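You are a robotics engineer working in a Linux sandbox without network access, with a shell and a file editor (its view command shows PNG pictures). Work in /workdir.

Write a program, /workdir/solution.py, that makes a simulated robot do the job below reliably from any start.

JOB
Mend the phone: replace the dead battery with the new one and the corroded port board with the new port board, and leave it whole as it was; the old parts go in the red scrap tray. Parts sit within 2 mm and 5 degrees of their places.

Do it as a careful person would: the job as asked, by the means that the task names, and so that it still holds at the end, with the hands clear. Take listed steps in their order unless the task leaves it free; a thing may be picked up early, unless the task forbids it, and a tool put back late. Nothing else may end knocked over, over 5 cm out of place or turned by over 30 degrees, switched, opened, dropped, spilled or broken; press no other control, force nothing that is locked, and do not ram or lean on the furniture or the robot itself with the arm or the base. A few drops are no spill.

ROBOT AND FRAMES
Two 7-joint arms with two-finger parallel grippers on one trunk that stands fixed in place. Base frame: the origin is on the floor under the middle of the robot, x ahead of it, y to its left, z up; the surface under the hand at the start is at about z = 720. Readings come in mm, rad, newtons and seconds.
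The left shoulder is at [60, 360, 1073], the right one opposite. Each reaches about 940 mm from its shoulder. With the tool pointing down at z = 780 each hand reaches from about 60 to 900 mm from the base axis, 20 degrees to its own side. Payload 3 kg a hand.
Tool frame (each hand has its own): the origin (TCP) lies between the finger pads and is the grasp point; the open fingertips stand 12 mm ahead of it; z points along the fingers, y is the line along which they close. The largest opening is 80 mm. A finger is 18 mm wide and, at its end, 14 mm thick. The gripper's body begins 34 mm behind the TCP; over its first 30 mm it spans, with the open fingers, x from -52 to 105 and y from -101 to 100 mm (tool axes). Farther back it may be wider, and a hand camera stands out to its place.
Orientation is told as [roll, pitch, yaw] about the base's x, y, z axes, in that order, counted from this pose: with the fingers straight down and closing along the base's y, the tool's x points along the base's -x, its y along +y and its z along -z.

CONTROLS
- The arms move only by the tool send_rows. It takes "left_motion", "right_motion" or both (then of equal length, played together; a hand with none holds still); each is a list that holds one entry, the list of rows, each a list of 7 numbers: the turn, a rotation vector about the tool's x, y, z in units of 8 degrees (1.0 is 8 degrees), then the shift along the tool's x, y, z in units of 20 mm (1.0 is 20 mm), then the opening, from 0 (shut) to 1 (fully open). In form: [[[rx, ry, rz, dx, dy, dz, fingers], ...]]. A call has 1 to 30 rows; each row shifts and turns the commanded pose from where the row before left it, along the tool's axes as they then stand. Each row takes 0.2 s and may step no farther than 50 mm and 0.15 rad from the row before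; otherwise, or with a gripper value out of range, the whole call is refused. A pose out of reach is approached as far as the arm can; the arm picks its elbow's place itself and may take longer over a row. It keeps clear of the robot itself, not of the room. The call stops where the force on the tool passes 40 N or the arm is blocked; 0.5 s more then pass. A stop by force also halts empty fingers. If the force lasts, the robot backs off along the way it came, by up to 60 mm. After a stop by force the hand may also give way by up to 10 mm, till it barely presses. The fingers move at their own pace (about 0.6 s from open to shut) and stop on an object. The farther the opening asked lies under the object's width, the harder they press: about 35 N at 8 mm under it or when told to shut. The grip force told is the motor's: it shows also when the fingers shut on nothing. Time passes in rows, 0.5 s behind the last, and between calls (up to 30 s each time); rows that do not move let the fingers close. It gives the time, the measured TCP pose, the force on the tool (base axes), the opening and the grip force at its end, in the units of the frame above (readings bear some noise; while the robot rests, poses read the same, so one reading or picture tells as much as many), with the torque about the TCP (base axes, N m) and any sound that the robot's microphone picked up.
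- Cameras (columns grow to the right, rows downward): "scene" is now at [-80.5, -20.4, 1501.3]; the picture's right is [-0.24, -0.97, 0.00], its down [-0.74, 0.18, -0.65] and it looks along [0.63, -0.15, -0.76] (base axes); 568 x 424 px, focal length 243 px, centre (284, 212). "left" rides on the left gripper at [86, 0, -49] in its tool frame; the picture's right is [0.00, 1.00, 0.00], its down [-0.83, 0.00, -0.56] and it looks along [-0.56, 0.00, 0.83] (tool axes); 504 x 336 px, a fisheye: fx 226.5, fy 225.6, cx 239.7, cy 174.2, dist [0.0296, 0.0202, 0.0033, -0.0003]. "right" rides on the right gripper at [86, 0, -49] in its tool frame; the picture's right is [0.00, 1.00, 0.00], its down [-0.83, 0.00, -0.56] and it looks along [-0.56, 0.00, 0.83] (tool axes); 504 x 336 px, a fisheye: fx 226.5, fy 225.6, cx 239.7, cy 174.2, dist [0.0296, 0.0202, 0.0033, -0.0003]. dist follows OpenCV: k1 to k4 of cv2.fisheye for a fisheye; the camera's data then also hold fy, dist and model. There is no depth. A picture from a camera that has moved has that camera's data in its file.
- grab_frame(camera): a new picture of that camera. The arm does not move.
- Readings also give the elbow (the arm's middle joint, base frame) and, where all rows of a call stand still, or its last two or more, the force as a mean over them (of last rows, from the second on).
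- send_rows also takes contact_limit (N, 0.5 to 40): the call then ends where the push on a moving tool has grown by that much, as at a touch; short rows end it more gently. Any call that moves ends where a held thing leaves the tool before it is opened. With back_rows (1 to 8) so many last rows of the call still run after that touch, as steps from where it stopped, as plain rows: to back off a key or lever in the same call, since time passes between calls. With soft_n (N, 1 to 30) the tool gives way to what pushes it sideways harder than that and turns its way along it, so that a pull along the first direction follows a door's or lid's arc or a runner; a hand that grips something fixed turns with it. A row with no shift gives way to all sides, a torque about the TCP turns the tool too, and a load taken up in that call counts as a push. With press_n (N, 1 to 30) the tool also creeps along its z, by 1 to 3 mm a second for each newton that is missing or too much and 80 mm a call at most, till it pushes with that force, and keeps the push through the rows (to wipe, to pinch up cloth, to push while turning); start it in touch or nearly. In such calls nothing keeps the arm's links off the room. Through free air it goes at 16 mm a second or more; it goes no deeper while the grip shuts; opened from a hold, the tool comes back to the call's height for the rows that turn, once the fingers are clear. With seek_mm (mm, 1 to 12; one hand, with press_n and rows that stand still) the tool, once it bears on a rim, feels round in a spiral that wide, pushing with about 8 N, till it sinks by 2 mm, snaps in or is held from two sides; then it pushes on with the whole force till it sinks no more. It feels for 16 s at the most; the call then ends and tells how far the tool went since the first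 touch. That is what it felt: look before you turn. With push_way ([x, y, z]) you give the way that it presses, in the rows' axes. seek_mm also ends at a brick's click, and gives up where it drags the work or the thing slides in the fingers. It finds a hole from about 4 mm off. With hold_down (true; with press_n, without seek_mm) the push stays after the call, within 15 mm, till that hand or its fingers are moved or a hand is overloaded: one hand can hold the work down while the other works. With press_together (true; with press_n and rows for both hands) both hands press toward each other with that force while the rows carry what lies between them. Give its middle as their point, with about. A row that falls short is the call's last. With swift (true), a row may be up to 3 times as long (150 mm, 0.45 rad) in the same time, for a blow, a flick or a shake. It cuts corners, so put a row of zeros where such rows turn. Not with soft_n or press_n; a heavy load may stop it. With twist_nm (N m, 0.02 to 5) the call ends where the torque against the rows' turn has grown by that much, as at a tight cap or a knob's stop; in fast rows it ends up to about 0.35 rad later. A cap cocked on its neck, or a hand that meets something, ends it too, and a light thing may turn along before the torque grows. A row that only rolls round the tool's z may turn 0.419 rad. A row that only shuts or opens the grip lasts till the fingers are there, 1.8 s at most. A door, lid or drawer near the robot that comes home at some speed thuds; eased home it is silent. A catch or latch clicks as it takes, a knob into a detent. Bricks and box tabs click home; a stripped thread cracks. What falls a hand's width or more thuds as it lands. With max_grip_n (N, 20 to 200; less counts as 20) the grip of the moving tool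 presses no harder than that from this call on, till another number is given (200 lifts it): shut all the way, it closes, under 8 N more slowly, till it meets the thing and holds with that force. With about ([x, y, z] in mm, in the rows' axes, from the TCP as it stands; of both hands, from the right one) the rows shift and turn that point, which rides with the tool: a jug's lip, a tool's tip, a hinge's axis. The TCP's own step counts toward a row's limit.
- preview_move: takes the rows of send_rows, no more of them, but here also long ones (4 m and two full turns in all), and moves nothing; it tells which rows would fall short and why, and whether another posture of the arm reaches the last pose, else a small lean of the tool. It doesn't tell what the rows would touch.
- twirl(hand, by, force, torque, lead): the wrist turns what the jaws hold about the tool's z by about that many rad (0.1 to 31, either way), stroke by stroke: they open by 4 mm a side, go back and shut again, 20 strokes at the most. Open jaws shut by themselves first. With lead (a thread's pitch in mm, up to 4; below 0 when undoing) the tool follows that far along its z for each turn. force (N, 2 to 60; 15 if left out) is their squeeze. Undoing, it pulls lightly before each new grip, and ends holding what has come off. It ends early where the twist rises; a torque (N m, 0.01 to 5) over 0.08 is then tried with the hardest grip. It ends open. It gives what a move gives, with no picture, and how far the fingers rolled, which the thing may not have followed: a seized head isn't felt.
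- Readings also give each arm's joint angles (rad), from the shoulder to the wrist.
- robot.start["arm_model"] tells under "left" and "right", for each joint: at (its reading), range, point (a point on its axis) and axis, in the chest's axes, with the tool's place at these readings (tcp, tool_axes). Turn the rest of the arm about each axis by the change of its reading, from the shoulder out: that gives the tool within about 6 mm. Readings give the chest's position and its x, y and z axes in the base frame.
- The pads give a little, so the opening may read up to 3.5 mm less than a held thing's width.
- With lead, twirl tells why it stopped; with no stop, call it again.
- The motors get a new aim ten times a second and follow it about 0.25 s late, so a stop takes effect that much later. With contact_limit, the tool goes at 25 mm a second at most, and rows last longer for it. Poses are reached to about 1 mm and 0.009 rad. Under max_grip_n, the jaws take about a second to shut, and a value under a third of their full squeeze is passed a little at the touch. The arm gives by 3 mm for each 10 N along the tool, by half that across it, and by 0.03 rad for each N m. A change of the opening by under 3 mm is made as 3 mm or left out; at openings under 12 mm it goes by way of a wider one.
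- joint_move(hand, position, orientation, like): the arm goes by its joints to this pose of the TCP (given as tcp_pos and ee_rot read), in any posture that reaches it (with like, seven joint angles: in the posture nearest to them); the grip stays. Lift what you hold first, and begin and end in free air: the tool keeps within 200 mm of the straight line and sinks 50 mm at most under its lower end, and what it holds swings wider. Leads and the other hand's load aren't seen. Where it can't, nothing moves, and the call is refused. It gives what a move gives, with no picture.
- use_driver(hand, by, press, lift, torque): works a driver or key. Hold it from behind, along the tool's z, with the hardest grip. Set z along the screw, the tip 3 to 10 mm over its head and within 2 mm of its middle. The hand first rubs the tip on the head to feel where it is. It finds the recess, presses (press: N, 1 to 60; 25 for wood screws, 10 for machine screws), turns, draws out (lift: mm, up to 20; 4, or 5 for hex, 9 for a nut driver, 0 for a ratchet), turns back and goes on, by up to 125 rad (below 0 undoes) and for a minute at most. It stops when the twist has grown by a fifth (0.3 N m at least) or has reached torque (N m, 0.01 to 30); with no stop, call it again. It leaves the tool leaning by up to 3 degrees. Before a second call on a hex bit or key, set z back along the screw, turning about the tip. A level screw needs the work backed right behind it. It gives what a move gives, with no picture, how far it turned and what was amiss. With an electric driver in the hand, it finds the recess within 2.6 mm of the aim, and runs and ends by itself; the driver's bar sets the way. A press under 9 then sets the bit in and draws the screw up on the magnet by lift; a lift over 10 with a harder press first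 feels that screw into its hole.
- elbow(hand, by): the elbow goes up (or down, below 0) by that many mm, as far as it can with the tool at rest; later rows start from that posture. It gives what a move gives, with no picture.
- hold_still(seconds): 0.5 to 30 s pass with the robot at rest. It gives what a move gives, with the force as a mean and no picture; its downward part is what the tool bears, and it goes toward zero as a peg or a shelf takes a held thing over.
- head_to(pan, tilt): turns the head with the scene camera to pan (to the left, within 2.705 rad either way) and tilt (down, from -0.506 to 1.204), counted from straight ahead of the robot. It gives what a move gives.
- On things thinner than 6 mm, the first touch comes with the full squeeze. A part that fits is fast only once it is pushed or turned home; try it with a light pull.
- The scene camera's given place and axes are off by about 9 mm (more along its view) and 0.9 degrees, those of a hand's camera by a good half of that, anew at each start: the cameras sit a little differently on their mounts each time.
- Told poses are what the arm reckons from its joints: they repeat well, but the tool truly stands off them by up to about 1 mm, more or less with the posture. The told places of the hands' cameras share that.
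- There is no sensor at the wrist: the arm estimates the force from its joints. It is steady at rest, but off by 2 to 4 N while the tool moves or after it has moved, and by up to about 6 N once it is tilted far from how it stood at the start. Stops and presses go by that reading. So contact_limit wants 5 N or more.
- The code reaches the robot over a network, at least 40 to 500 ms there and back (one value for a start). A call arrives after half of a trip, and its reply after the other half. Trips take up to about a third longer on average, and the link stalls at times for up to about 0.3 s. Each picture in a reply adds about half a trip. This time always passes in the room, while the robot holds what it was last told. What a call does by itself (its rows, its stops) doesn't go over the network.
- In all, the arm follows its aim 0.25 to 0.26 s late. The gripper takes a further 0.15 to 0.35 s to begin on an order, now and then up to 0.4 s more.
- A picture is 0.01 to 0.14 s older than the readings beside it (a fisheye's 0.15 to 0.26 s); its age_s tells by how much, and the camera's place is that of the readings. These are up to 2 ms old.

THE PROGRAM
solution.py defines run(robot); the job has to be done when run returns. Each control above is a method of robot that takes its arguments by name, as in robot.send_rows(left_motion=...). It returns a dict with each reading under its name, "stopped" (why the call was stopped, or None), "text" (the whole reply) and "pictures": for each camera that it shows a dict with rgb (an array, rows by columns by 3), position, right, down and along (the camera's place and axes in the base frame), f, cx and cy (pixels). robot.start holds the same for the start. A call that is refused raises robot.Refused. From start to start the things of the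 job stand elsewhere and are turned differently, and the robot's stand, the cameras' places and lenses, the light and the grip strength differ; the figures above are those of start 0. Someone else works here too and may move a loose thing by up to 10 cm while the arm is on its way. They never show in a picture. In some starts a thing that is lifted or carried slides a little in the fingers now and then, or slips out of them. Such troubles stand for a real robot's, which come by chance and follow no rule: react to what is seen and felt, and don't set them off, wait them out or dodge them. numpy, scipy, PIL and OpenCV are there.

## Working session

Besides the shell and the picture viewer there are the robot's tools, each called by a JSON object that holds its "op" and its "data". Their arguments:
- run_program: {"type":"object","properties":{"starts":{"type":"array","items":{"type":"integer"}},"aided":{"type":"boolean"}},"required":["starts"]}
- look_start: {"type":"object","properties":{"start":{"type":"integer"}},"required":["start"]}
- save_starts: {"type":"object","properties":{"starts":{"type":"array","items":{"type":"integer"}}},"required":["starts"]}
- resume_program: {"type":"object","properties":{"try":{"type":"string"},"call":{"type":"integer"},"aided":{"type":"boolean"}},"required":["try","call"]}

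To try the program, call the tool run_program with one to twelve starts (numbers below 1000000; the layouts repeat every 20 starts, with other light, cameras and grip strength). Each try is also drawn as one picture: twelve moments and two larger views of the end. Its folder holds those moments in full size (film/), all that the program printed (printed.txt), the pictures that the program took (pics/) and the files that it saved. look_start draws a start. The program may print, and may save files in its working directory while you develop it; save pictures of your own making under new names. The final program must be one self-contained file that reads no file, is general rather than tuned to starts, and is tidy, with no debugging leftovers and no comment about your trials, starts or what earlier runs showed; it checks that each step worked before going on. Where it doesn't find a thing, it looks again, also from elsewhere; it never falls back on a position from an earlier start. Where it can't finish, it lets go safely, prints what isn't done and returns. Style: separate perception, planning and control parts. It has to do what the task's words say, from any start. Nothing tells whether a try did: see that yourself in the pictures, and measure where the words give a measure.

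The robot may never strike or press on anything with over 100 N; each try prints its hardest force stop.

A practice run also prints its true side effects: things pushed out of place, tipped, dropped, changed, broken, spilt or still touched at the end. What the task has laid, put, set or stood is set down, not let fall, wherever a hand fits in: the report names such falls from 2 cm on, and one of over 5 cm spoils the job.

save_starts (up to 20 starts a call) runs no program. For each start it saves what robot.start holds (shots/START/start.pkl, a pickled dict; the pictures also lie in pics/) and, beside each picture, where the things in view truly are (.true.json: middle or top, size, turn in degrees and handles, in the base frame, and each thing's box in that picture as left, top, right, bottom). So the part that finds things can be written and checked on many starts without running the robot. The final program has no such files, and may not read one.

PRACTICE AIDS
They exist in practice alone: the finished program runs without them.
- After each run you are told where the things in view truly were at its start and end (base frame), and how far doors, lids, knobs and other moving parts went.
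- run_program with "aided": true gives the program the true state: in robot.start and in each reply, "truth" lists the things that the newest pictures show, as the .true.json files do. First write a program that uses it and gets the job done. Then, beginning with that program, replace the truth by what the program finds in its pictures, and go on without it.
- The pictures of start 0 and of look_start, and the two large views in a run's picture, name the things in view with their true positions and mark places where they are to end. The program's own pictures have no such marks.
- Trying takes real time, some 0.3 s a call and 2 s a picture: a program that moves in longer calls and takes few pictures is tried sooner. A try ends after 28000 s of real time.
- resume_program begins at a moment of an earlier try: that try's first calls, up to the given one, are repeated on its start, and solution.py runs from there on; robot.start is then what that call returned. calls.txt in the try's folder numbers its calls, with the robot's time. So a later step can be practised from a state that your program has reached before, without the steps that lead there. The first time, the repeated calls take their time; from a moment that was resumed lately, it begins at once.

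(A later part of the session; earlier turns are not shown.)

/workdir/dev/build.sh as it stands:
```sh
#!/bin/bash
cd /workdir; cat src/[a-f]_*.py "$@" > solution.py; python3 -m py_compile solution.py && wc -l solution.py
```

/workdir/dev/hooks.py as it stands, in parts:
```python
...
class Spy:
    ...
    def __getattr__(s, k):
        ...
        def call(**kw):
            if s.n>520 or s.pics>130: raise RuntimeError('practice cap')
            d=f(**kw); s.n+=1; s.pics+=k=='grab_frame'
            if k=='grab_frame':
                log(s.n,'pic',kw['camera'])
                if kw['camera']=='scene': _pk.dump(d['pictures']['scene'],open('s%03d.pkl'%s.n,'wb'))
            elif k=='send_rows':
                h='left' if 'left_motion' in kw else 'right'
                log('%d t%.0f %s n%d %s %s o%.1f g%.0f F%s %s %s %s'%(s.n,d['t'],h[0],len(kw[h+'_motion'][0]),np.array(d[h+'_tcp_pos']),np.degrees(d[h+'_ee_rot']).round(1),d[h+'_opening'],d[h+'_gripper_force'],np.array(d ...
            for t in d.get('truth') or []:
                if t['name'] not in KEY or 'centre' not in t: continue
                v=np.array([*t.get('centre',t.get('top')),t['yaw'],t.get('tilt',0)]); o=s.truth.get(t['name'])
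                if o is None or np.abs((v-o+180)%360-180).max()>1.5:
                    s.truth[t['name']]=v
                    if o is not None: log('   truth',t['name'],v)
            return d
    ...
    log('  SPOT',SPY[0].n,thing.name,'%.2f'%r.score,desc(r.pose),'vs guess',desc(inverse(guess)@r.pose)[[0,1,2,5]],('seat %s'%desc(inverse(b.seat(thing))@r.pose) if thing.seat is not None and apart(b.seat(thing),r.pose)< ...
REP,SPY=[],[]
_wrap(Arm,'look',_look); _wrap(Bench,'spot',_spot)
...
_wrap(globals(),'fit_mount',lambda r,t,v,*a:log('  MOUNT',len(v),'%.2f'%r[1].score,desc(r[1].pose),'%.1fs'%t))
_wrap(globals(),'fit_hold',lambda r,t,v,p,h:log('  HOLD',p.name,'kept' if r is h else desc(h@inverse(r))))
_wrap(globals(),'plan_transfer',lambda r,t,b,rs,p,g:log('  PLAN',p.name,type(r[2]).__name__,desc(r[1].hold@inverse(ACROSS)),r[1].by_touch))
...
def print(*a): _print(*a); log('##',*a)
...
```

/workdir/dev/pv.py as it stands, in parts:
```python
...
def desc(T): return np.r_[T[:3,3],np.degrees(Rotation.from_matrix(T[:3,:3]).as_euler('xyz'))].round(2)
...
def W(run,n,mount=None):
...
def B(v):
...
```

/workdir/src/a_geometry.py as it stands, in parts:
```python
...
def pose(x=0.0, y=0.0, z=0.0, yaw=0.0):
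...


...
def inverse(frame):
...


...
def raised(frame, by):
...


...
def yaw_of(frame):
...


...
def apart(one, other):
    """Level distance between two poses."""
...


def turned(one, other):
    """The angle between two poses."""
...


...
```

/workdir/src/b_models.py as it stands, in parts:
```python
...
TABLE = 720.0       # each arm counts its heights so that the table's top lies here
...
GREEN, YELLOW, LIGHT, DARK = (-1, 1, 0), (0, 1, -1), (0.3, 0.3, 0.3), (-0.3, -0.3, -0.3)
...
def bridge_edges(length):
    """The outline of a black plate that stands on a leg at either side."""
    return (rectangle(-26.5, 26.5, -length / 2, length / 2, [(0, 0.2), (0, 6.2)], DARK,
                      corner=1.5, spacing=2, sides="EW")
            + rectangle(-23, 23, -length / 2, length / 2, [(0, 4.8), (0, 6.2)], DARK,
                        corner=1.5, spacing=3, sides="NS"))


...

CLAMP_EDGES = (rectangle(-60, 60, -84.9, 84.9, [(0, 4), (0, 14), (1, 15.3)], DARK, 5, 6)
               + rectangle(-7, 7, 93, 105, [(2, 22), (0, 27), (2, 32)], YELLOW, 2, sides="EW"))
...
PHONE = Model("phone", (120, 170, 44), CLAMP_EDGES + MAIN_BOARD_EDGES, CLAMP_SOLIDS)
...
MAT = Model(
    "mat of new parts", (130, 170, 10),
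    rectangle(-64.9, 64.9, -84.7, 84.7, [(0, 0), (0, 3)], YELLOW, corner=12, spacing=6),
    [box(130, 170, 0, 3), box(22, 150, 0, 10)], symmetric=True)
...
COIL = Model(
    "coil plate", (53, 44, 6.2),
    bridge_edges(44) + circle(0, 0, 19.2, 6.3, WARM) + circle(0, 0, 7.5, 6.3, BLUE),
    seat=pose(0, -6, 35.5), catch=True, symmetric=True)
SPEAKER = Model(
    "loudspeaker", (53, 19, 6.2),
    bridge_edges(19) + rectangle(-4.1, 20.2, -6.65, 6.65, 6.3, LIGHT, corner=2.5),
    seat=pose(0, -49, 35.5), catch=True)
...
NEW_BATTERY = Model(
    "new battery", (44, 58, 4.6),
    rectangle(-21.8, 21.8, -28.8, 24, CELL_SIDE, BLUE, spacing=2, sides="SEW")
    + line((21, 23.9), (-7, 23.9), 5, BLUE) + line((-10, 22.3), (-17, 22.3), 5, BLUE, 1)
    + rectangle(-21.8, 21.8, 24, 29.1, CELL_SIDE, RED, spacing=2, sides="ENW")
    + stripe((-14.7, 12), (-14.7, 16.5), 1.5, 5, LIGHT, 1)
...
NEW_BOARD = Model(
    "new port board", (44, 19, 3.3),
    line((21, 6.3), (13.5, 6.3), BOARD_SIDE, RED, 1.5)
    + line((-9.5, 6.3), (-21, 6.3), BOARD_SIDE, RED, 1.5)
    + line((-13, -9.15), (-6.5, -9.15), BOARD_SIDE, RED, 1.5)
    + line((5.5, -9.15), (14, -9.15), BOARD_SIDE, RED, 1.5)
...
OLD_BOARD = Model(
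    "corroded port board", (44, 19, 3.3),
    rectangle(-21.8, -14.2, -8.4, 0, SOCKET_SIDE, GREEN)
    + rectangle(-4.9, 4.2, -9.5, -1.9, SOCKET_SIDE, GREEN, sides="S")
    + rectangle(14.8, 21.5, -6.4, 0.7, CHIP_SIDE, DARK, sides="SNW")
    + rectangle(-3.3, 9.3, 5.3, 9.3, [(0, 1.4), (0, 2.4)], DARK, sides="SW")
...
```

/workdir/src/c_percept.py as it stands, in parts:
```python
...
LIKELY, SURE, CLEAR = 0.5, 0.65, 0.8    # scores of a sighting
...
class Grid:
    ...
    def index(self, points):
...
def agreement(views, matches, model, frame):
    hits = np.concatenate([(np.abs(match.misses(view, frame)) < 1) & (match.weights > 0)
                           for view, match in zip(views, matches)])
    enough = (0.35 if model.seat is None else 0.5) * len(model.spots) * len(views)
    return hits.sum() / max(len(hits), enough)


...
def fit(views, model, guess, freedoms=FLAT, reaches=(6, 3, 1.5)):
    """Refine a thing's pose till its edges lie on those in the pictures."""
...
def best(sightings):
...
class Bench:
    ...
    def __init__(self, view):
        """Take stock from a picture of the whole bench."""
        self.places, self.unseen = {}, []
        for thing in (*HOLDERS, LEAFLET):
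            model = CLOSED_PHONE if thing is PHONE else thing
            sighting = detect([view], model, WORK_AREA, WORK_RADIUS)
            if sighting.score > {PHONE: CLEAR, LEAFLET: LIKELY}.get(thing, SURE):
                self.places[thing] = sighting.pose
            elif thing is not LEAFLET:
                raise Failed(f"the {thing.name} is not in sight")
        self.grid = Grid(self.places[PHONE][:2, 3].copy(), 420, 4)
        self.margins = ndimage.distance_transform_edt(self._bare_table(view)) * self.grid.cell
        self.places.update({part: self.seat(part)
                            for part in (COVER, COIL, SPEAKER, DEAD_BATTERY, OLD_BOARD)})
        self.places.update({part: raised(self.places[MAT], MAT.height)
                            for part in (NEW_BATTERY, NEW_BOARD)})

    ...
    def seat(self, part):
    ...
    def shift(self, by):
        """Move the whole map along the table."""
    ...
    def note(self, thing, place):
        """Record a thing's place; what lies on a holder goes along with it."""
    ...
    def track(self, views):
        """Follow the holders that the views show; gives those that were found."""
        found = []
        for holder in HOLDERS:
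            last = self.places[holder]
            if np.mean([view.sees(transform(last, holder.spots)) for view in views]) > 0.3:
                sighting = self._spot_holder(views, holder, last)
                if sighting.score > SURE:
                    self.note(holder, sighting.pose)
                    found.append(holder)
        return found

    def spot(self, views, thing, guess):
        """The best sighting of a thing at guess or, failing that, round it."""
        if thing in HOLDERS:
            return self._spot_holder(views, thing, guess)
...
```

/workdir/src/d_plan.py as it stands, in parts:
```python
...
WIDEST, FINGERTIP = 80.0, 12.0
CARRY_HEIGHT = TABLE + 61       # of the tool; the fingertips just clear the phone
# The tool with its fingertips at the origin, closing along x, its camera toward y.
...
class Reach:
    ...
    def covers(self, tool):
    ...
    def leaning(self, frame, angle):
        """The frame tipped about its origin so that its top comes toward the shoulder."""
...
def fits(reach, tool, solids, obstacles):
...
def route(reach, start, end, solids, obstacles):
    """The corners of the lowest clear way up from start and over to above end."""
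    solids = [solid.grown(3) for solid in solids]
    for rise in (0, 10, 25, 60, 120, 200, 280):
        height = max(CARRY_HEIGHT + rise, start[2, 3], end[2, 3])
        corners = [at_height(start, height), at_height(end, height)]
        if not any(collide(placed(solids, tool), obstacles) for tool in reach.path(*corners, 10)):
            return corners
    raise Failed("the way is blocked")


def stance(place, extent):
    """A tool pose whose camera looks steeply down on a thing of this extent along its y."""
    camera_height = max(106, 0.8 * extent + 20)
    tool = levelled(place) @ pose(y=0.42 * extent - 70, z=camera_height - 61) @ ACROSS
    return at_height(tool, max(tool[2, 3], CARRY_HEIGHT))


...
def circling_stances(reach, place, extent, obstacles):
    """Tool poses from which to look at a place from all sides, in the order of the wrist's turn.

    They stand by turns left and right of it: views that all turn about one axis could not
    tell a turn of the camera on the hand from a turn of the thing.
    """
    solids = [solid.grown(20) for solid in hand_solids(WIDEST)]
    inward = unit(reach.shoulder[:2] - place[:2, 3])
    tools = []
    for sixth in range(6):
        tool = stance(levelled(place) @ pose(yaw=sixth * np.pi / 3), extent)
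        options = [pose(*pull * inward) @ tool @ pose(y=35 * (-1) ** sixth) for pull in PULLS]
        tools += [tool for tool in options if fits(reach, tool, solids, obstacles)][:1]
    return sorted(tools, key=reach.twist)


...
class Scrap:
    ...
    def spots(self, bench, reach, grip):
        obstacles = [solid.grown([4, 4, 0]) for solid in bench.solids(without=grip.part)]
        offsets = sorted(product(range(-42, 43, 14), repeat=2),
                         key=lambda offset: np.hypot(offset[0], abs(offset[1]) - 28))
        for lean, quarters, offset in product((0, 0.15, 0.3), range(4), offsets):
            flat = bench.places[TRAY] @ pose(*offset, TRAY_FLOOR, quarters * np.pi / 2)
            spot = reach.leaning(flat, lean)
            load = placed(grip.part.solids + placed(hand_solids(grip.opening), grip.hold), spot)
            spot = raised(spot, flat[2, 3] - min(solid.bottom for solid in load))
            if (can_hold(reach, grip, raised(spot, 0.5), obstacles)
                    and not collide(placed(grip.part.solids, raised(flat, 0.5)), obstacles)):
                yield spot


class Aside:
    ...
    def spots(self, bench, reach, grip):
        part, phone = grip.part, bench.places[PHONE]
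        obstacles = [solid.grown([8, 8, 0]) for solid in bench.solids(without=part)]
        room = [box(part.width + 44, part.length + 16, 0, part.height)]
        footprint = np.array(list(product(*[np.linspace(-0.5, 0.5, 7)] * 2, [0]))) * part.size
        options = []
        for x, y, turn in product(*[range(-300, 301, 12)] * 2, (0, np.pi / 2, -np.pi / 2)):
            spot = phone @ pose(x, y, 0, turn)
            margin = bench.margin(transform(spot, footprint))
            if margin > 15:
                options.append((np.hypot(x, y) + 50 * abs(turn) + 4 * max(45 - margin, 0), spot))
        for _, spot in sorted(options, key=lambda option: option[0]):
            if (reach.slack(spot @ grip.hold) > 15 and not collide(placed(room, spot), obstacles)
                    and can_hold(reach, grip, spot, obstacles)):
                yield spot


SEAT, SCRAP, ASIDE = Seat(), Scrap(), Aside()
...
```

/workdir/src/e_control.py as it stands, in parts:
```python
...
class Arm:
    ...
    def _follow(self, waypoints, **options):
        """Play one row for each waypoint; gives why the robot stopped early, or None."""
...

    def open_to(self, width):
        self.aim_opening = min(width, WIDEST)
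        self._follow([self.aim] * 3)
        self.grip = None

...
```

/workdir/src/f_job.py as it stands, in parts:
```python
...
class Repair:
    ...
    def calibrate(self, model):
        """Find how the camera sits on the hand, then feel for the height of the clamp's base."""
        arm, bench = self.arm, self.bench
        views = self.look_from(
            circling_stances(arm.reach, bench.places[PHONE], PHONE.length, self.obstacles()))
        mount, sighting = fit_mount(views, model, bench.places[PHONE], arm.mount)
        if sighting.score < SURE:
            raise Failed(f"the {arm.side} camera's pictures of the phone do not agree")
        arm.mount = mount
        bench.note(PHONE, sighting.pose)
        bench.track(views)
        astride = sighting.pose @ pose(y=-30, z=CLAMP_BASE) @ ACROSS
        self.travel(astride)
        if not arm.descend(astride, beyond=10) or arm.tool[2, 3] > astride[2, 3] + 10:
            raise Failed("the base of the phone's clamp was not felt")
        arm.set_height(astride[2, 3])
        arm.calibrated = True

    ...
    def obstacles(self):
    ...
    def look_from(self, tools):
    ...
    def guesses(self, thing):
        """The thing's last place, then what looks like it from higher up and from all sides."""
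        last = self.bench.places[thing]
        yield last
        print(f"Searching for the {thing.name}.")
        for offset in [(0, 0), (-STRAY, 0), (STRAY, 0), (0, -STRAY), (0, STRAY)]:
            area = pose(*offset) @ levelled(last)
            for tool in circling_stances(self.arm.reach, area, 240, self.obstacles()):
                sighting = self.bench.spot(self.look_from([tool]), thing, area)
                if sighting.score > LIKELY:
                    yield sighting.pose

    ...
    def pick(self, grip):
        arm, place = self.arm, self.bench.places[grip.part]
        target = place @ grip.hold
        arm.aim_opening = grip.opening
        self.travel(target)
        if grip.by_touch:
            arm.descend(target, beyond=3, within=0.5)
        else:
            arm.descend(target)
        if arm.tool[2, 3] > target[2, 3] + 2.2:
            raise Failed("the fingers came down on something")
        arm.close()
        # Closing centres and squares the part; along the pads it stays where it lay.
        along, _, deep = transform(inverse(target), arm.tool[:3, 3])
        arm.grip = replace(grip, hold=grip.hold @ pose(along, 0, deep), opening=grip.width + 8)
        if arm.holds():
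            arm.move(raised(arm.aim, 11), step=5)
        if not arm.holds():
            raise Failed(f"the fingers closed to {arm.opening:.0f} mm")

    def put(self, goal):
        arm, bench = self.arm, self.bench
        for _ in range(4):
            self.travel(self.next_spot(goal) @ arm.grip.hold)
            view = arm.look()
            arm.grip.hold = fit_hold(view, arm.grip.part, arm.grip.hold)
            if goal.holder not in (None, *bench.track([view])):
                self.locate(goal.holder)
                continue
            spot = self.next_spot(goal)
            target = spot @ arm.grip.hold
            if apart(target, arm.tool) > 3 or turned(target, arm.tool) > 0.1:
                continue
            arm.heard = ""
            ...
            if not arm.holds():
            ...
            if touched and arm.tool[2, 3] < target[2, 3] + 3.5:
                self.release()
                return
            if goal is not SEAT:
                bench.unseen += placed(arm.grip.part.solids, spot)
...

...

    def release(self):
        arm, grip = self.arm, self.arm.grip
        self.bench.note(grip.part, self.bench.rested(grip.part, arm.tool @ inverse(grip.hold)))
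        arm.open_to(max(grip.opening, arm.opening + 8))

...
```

View /workdir/my/a.png

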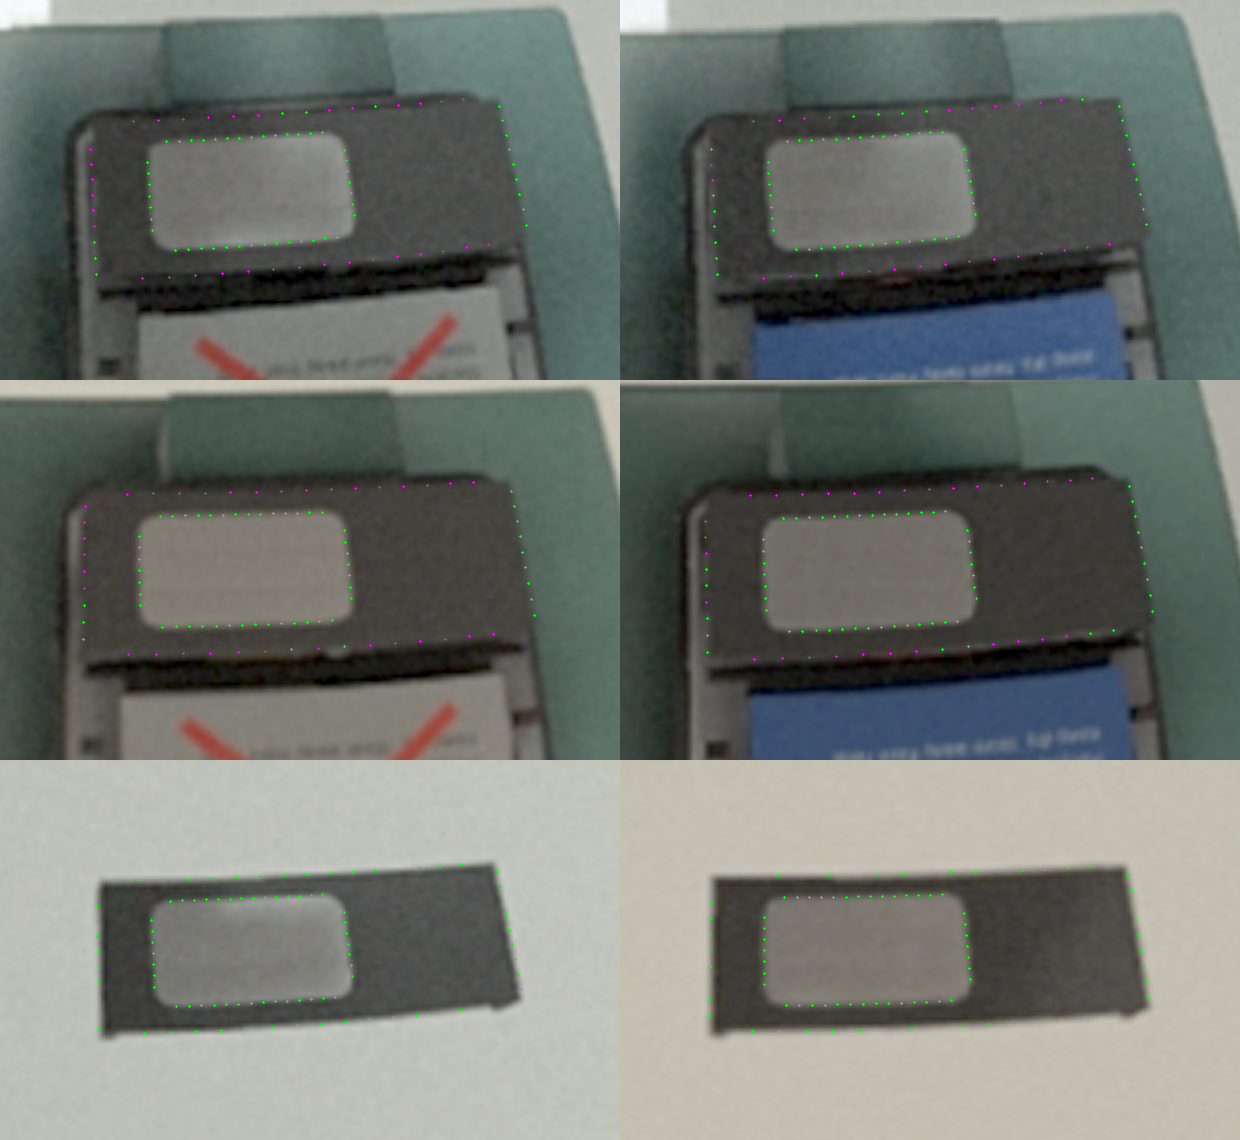

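```bash
cd /workdir && python3 - <<'EOF'
def sub(p,*pairs):
    p='/workdir/'+p; s=open(p).read()
    for a,b in zip(pairs[::2],pairs[1::2]):
        assert s.count(a)==1,(p,a,s.count(a)); s=s.replace(a,b)
    open(p,'w').write(s)
open('/workdir/dev/ed.py','w').write('''def sub(p,*pairs):
    p='/workdir/'+p; s=open(p).read()
    for a,b in zip(pairs[::2],pairs[1::2]):
        assert s.count(a)==1,(p,a,s.count(a)); s=s.replace(a,b)
    open(p,'w').write(s)
def between(p,a,b,new):
    p='/workdir/'+p; s=open(p).read(); i=s.index(a); j=s.index(b,i) if b else len(s)
    open(p,'w').write(s[:i]+new+s[j:])
''')
sub('src/b_models.py','corner=1.5, spacing=2, sides="EW")','corner=1.5, spacing=3.5, sides="EW")','corner=1.5, spacing=3, sides="NS"))','corner=1.5, spacing=8, sides="NS"))',
'6.3, LIGHT, corner=2.5),','6.3, LIGHT, corner=2.5, spacing=0.9),','(1, 15.3)], DARK, 5, 6)','(1, 15.3)], DARK, 5, 4)')
sub('src/c_percept.py','enough = (0.35 if','enough = (0.3 if','for view in views]) > 0.3:','for view in views]) > 0.25:',
'''                    self.note(holder, sighting.pose)
                    found.append(holder)
''','''                    found.append(holder)
                    # A view from the side is too coarse to tell of a small shift.
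                    if (apart(views[0].camera, last) < holder.radius
                            or apart(sighting.pose, last) > 3 or turned(sighting.pose, last) > 0.03):
                        self.note(holder, sighting.pose)
''',
'''        self.places.update({part: raised(self.places[MAT], MAT.height)
                            for part in (NEW_BATTERY, NEW_BOARD)})''','''        on_mat = pose(*self.places[MAT][:2, 3], TABLE + MAT.height, yaw_of(self.places[PHONE]))
        self.places.update({NEW_BATTERY: on_mat, NEW_BOARD: on_mat})''')
sub('src/d_plan.py','CARRY_HEIGHT = TABLE + 61       # of the tool; the fingertips just clear the phone','''CARRY_HEIGHTS = TABLE + np.array([50, 58, 60, 62, 66, 72, 85, 120, 180, 260, 340])
LOOK_HEIGHT = TABLE + 62        # the least one of the tool; the fingertips just clear the phone''',
'''    for rise in (0, 10, 25, 60, 120, 200, 280):
        height = max(CARRY_HEIGHT + rise, start[2, 3], end[2, 3])
''','''    for height in np.unique(CARRY_HEIGHTS.clip(max(start[2, 3], end[2, 3]))):
''','max(tool[2, 3], CARRY_HEIGHT))','max(tool[2, 3], LOOK_HEIGHT))',
"from all sides, in the order of the wrist's turn.","from all sides.",
'''    tools = []
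    for sixth in range(6):''','''    for sixth in (0, 1, 2, -1, -2, 3):''',
'''        tools += [tool for tool in options if fits(reach, tool, solids, obstacles)][:1]
    return sorted(tools, key=reach.twist)''','''        yield from islice((tool for tool in options if fits(reach, tool, solids, obstacles)), 1)''',
'''product(range(-42, 43, 14), repeat=2),
                         key=lambda offset: np.hypot(offset[0], abs(offset[1]) - 28))''','''product(range(-40, 41, 8), repeat=2),
                         key=lambda offset: np.hypot(offset[0] / 3, abs(offset[1]) - 30))''',
'''            spot = reach.leaning(flat, lean)
''','''            spot = reach.leaning(flat, lean)
            if not reach.covers(spot @ grip.hold):
                continue
''')
sub('src/f_job.py','''        views = self.look_from(
            circling_stances(arm.reach, bench.places[PHONE], PHONE.length, self.obstacles()))
''','''        tools = circling_stances(arm.reach, bench.places[PHONE], PHONE.length, self.obstacles())
        views = self.look_from(sorted(tools, key=arm.reach.twist))
''','''        if sighting.score > SURE:
            self.bench.note(thing, sighting.pose)
        return sighting.score > SURE
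''','''        last = self.bench.places[thing]
        expected = apart(sighting.pose, last) < 3 and turned(sighting.pose, last) < 0.1
        if expected or sighting.score > SURE:
            self.bench.note(thing, sighting.pose)
            return True
        return False
''','raised(arm.aim, 11), step=5','raised(arm.aim, 9), step=4',
'''                self.release()
                return
''','''                self.release(ease=0 if goal is SEAT else 0.8)
                return
''','''    def release(self):
''','''    def release(self, ease=0.0):
        """Open the fingers, rising by ease so that they drag nothing along."""
''','arm.opening + 8))','arm.opening + 8), ease)')
sub('src/e_control.py','''    def open_to(self, width):''','''    def open_to(self, width, rise):''','self._follow([self.aim] * 3)','self._follow([raised(self.aim, rise)] * 3)')
sub('dev/hooks.py',"s.n>520 or s.pics>130","s.n>650 or s.pics>170")
EOF
cd dev; cat > h6.py <<'EOF'
from pv import *
for r,ns,p in (('012_start0',(71,73),SPEAKER),('012_start0',(204,206),SPEAKER),('012_start7',(81,83),SPEAKER),('012_start7',(332,334),SPEAKER),('012_start7',(318,320),SPEAKER),('012_start7',(91,),SPEAKER),('012_start7',(102,),SPEAKER),('012_start0',(252,254),COIL),('012_start7',(197,199),OLD_BOARD),('012_start7',(197,199),SPEAKER),('012_start7',(173,175),SPEAKER),('012_start7',(173,175),COIL),('012_start7',(297,299),SPEAKER)):
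    vs=[W(r,n) for n in ns]; b=B(vs[-1]); f=b.track(vs); s=b.spot(vs,p,b.seat(p)); print(r,ns,p.name,[k.name for k in f],'%.2f'%s.score,desc(inverse(b.seat(p))@s.pose))
EOF
python3 h6.py; sed -i 's/b\.bare/(b.margins>15)/g' h2.py; python3 h2.py | sed 's/  */ /g'; ./build.sh dev/hooks.py
```

```text
012_start0 (71, 73) loudspeaker ['phone'] 0.84 [-0.01 -0.03  0.    0.    0.    0.05]
012_start0 (204, 206) loudspeaker ['phone'] 0.78 [ 0.12 -0.69  0.    0.    0.    0.17]
012_start7 (81, 83) loudspeaker ['phone'] 0.81 [-0.03  0.03  0.    0.    0.    0.11]
012_start7 (332, 334) loudspeaker ['phone'] 0.81 [ 0.08 -0.14  0.    0.    0.    0.09]
012_start7 (318, 320) loudspeaker ['phone'] 0.84 [-0.2   0.63  2.14  2.18 -0.22  0.26]
012_start7 (91,) loudspeaker ['phone', 'mat of new parts'] 0.86 [-0.48  0.    0.    0.    0.    0.19]
012_start7 (102,) loudspeaker ['phone', 'scrap tray', 'mat of new parts'] 0.89 [-0.61 -0.02  0.    0.    0.    0.08]
012_start0 (252, 254) coil plate ['phone'] 0.89 [0.13 0.57 1.41 0.15 0.01 0.08]
012_start7 (197, 199) corroded port board ['phone'] 0.83 [ 0.23 -0.43  0.    0.    0.   -0.02]
012_start7 (197, 199) loudspeaker ['phone'] 0.99 [ 83.73 -69.98 -35.5    0.     0.    -0.  ]
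012_start7 (173, 175) loudspeaker ['phone', 'mat of new parts'] 1.00 [ 83.84 -69.49 -35.5    0.     0.     0.58]
012_start7 (173, 175) coil plate ['phone', 'mat of new parts'] 1.00 [   0.72 -125.53  -35.5     0.      0.      0.32]
012_start7 (297, 299) loudspeaker ['phone', 'mat of new parts'] 1.00 [ 83.76 -69.57 -35.5    0.     0.     0.37]
0 4s leaf [2. 9. 0.] |R [ 0 168 0 0] |R [-120 0 0 0] |R [120 -24 0 0] |R [-195 157 0 0] |R [-195 109 0 0] |R |R |R |R |R 1s
1 5s leaf [9. 7. 0.] |R [-132 -36 0 0] |R [120 -12 0 0] |R [ 0 120 0 0] |R [-195 93 0 0] |R [-195 157 0 0] |R |R |R |R |R 1s
2 4s leaf [ 5. -1. 0.] |R [-132 -36 0 0] |R [ 0 132 0 0] |R [120 -72 0 0] |R [-195 93 0 0] |R [-235 109 0 90] |R |R |R |R |R 2s
3 4s leaf [ 6. 1. -1.] |R [-132 -36 0 0] |R [120 -36 0 0] |R [ 0 120 0 0] |R [-195 93 0 0] |R [-195 149 0 0] |R |R [-14 1 0 0] |R |R |R 1s
4 4s leaf [ 6. 8. -0.] |R [132 0 0 0] |R [-120 0 0 0] |R [ 0 120 0 0] |R [-195 93 0 0] |R [-195 157 0 0] |R |R [-14 1 0 0] |R |R |R 1s
5 4s leaf [ 6. 3. -0.] |R [132 -24 0 0] |R [ 0 132 0 0] |R [ 0 -120 0 0] |R [-171 109 2 90] |R [-195 157 17 -1] |R |R |R |R |R 2s
6 4s leaf [ 9. 4. -1.] |R [-132 -36 0 0] |R [ 0 132 0 0] |R [ 0 -120 0 0] |R [-195 93 0 0] |R [-195 157 0 0] |R |R |R |R |R 1s
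7 5s |L [-132 -36 0 0] |L [ 120 -108 0 0] |L [ 0 -120 0 0] |L [-195 93 0 0] |L [-235 109 0 90] |R |R |R |R |L 2s
8 6s leaf [ 6. 2. -0.] |R [132 -60 0 0] |R [-120 0 0 0] |R [ 0 120 0 0] |R [-195 157 0 0] |R [-195 109 0 0] |R |R |R |R |R 2s
9 4s leaf [1. 1. 0.] |R [-132 -36 0 0] |R [120 -36 0 0] |R [ 0 120 0 0] |R [-195 93 0 0] |R [-235 109 0 90] |R |R |R |R |R 2s
10 4s leaf [ 1. 10. -2.] |R [144 -84 0 90] |R [-120 0 0 0] |R [ 0 120 0 0] |R [-171 141 0 90] |R [-195 93 8 0] |R |R |R |R |R 2s
11 4s leaf [3. 1. 2.] |R [-132 -36 0 0] |R [120 -96 0 0] |R [ 0 120 0 0] |R [-195 93 0 0] |R [-235 109 0 90] |R |R |R |R |R 2s
12 4s leaf [4. 1. 1.] |R [-132 -36 0 0] |R [120 -24 0 0] |R [ 0 120 0 0] |R [-195 93 0 0] |R [-195 157 0 0] |R |R |R |R |R 1s
13 4s leaf [-1. 9. 2.] |R [-132 -36 0 0] |R [120 -48 0 0] |R [ 0 120 0 0] |R [-195 93 0 0] |R [-195 157 0 0] |R |R |R |R |R 1s
14 4s leaf [11. 3. -0.] |R [-32 2 0 0] [-144 -24 0 90] |R [ 0 132 0 0] |R [ -12 -120 0 0] |R [-195 149 0 0] |R [-155 109 0 90] |R |R |R |R |R [-32 2 0 0] 2s
15 4s leaf [ 8. -7. -1.] |R [-132 -36 0 0] |R [120 -48 0 0] |R [ 0 120 0 0] |R [-195 93 0 0] |R [-195 149 0 0] |R |R |R |R |R 1s
16 4s leaf [ 3. -1. 1.] |R [-132 -36 0 0] |R [120 0 0 0] |R [ 0 120 0 0] |R [-195 93 0 0] |R [-195 157 0 0] |R |R |R |R |R 1s
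17 4s leaf [ 4. -0. -1.] |R [-132 -36 0 0] |R [ 0 132 0 0] |R [ 0 -120 0 0] |R [-195 93 0 0] |R [-195 157 0 0] |R |R |R |R |R 1s
18 4s leaf [ 6. -2. 1.] |R [-132 -36 0 0] |R [120 0 0 0] |R [ 0 120 0 0] |R [-195 93 0 0] |R [-195 149 0 0] |R |R |R |R |R 1s
19 4s leaf [4. 1. 1.] |R [-132 -36 0 0] |R [ 0 132 0 0] |R [ 0 -120 0 0] |R [-195 93 0 0] |R [-195 149 0 0] |R |R |R |R |R 1s
1386 solution.py
```

```bash
cd /workdir/dev && python3 - <<'EOF'
from ed import *
sub('src/d_plan.py','part.width + 44, part.length + 16','part.width + 38, part.length + 12','grip.hold) > 15','grip.hold) > 8')
sub('dev/hooks.py',"'kept' if r is h else desc(h@inverse(r))))","'kept' if r is h else 'MOVED',*_raw(v,p,h)))",
"REP,SPY=[],[]","""def _raw(v,p,h):
    e=v.tool@inverse(h); s=best(fit([v],p,e@pose(y=k),(0,1,2,3,4)) for k in (0,-4,4,-8,8)); return desc(inverse(e)@s.pose),'%.2f'%s.score
REP,SPY=[],[]""")
EOF
python3 h2.py | sed 's/  */ /g' | cut -c1-90; ./build.sh dev/hooks.py
```

```text
0 4s leaf [2. 9. 0.] |R [-120 -36 0 0] |R [120 -24 0 0] |R [ 0 120 0 0] |R [-195 157 0 0] 
1 5s leaf [9. 7. 0.] |R [-120 -36 0 0] |R [120 -12 0 0] |R [ 0 120 0 0] |R [-195 93 0 0] |
2 5s leaf [ 5. -1. 0.] |R [-120 -36 0 0] |R [ 0 132 0 0] |R [120 -72 0 0] |R [-195 93 0 0]
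3 5s leaf [ 6. 1. -1.] |R [-120 -36 0 0] |R [120 -36 0 0] |R [ 0 120 0 0] |R [-195 93 0 0]
4 4s leaf [ 6. 8. -0.] |R [120 0 0 0] |R [-120 0 0 0] |R [ 0 120 0 0] |R [-195 93 0 0] |R 
5 6s leaf [ 6. 3. -0.] |R [120 -12 0 0] |R [ 0 132 0 0] |R [ 0 -120 0 0] |R [-171 109 2 90
6 5s leaf [ 9. 4. -1.] |R [-120 -36 0 0] |R [ 0 132 0 0] |R [ 0 -120 0 0] |R [-195 93 0 0]
7 5s |L [-120 -36 0 0] |L [ 120 -108 0 0] |L [ 0 -120 0 0] |L [-195 93 0 0] |L [-235 109 0
8 4s leaf [ 6. 2. -0.] |R [-120 -36 0 0] |R [120 -24 0 0] |R [ 0 120 0 0] |R [-195 157 0 0
9 4s leaf [1. 1. 0.] |R [-120 -36 0 0] |R [120 -36 0 0] |R [ 0 120 0 0] |R [-195 93 0 0] |
10 4s leaf [ 1. 10. -2.] |R [-120 -36 0 0] |R [120 -60 0 0] |R [ 0 120 0 0] |R [-171 141 0
11 4s leaf [3. 1. 2.] |R [-120 -36 0 0] |R [120 -84 0 0] |R [ 0 120 0 0] |R [-195 93 0 0] 
12 5s leaf [4. 1. 1.] |R [-120 -36 0 0] |R [120 -24 0 0] |R [ 0 120 0 0] |R [-195 93 0 0] 
13 4s leaf [-1. 9. 2.] |R [-120 -36 0 0] |R [120 -48 0 0] |R [ 0 120 0 0] |R [-195 93 0 0]
14 4s leaf [11. 3. -0.] |R [-120 -36 0 0] |R [ 0 132 0 0] |R [ -12 -120 0 0] |R [-195 149 
15 4s leaf [ 8. -7. -1.] |R [-120 -36 0 0] |R [120 -48 0 0] |R [ 0 120 0 0] |R [-195 93 0 
16 4s leaf [ 3. -1. 1.] |R [-120 -36 0 0] |R [120 0 0 0] |R [ 0 120 0 0] |R [-195 93 0 0] 
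17 4s leaf [ 4. -0. -1.] |R [-120 -36 0 0] |R [ 0 132 0 0] |R [ 0 -120 0 0] |R [-195 93 0 
18 4s leaf [ 6. -2. 1.] |R [-120 -36 0 0] |R [120 0 0 0] |R [ 0 120 0 0] |R [-195 93 0 0] 
19 4s leaf [4. 1. 1.] |R [-120 -36 0 0] |R [ 0 132 0 0] |R [ 0 -120 0 0] |R [-195 93 0 0] 
1388 solution.py
```

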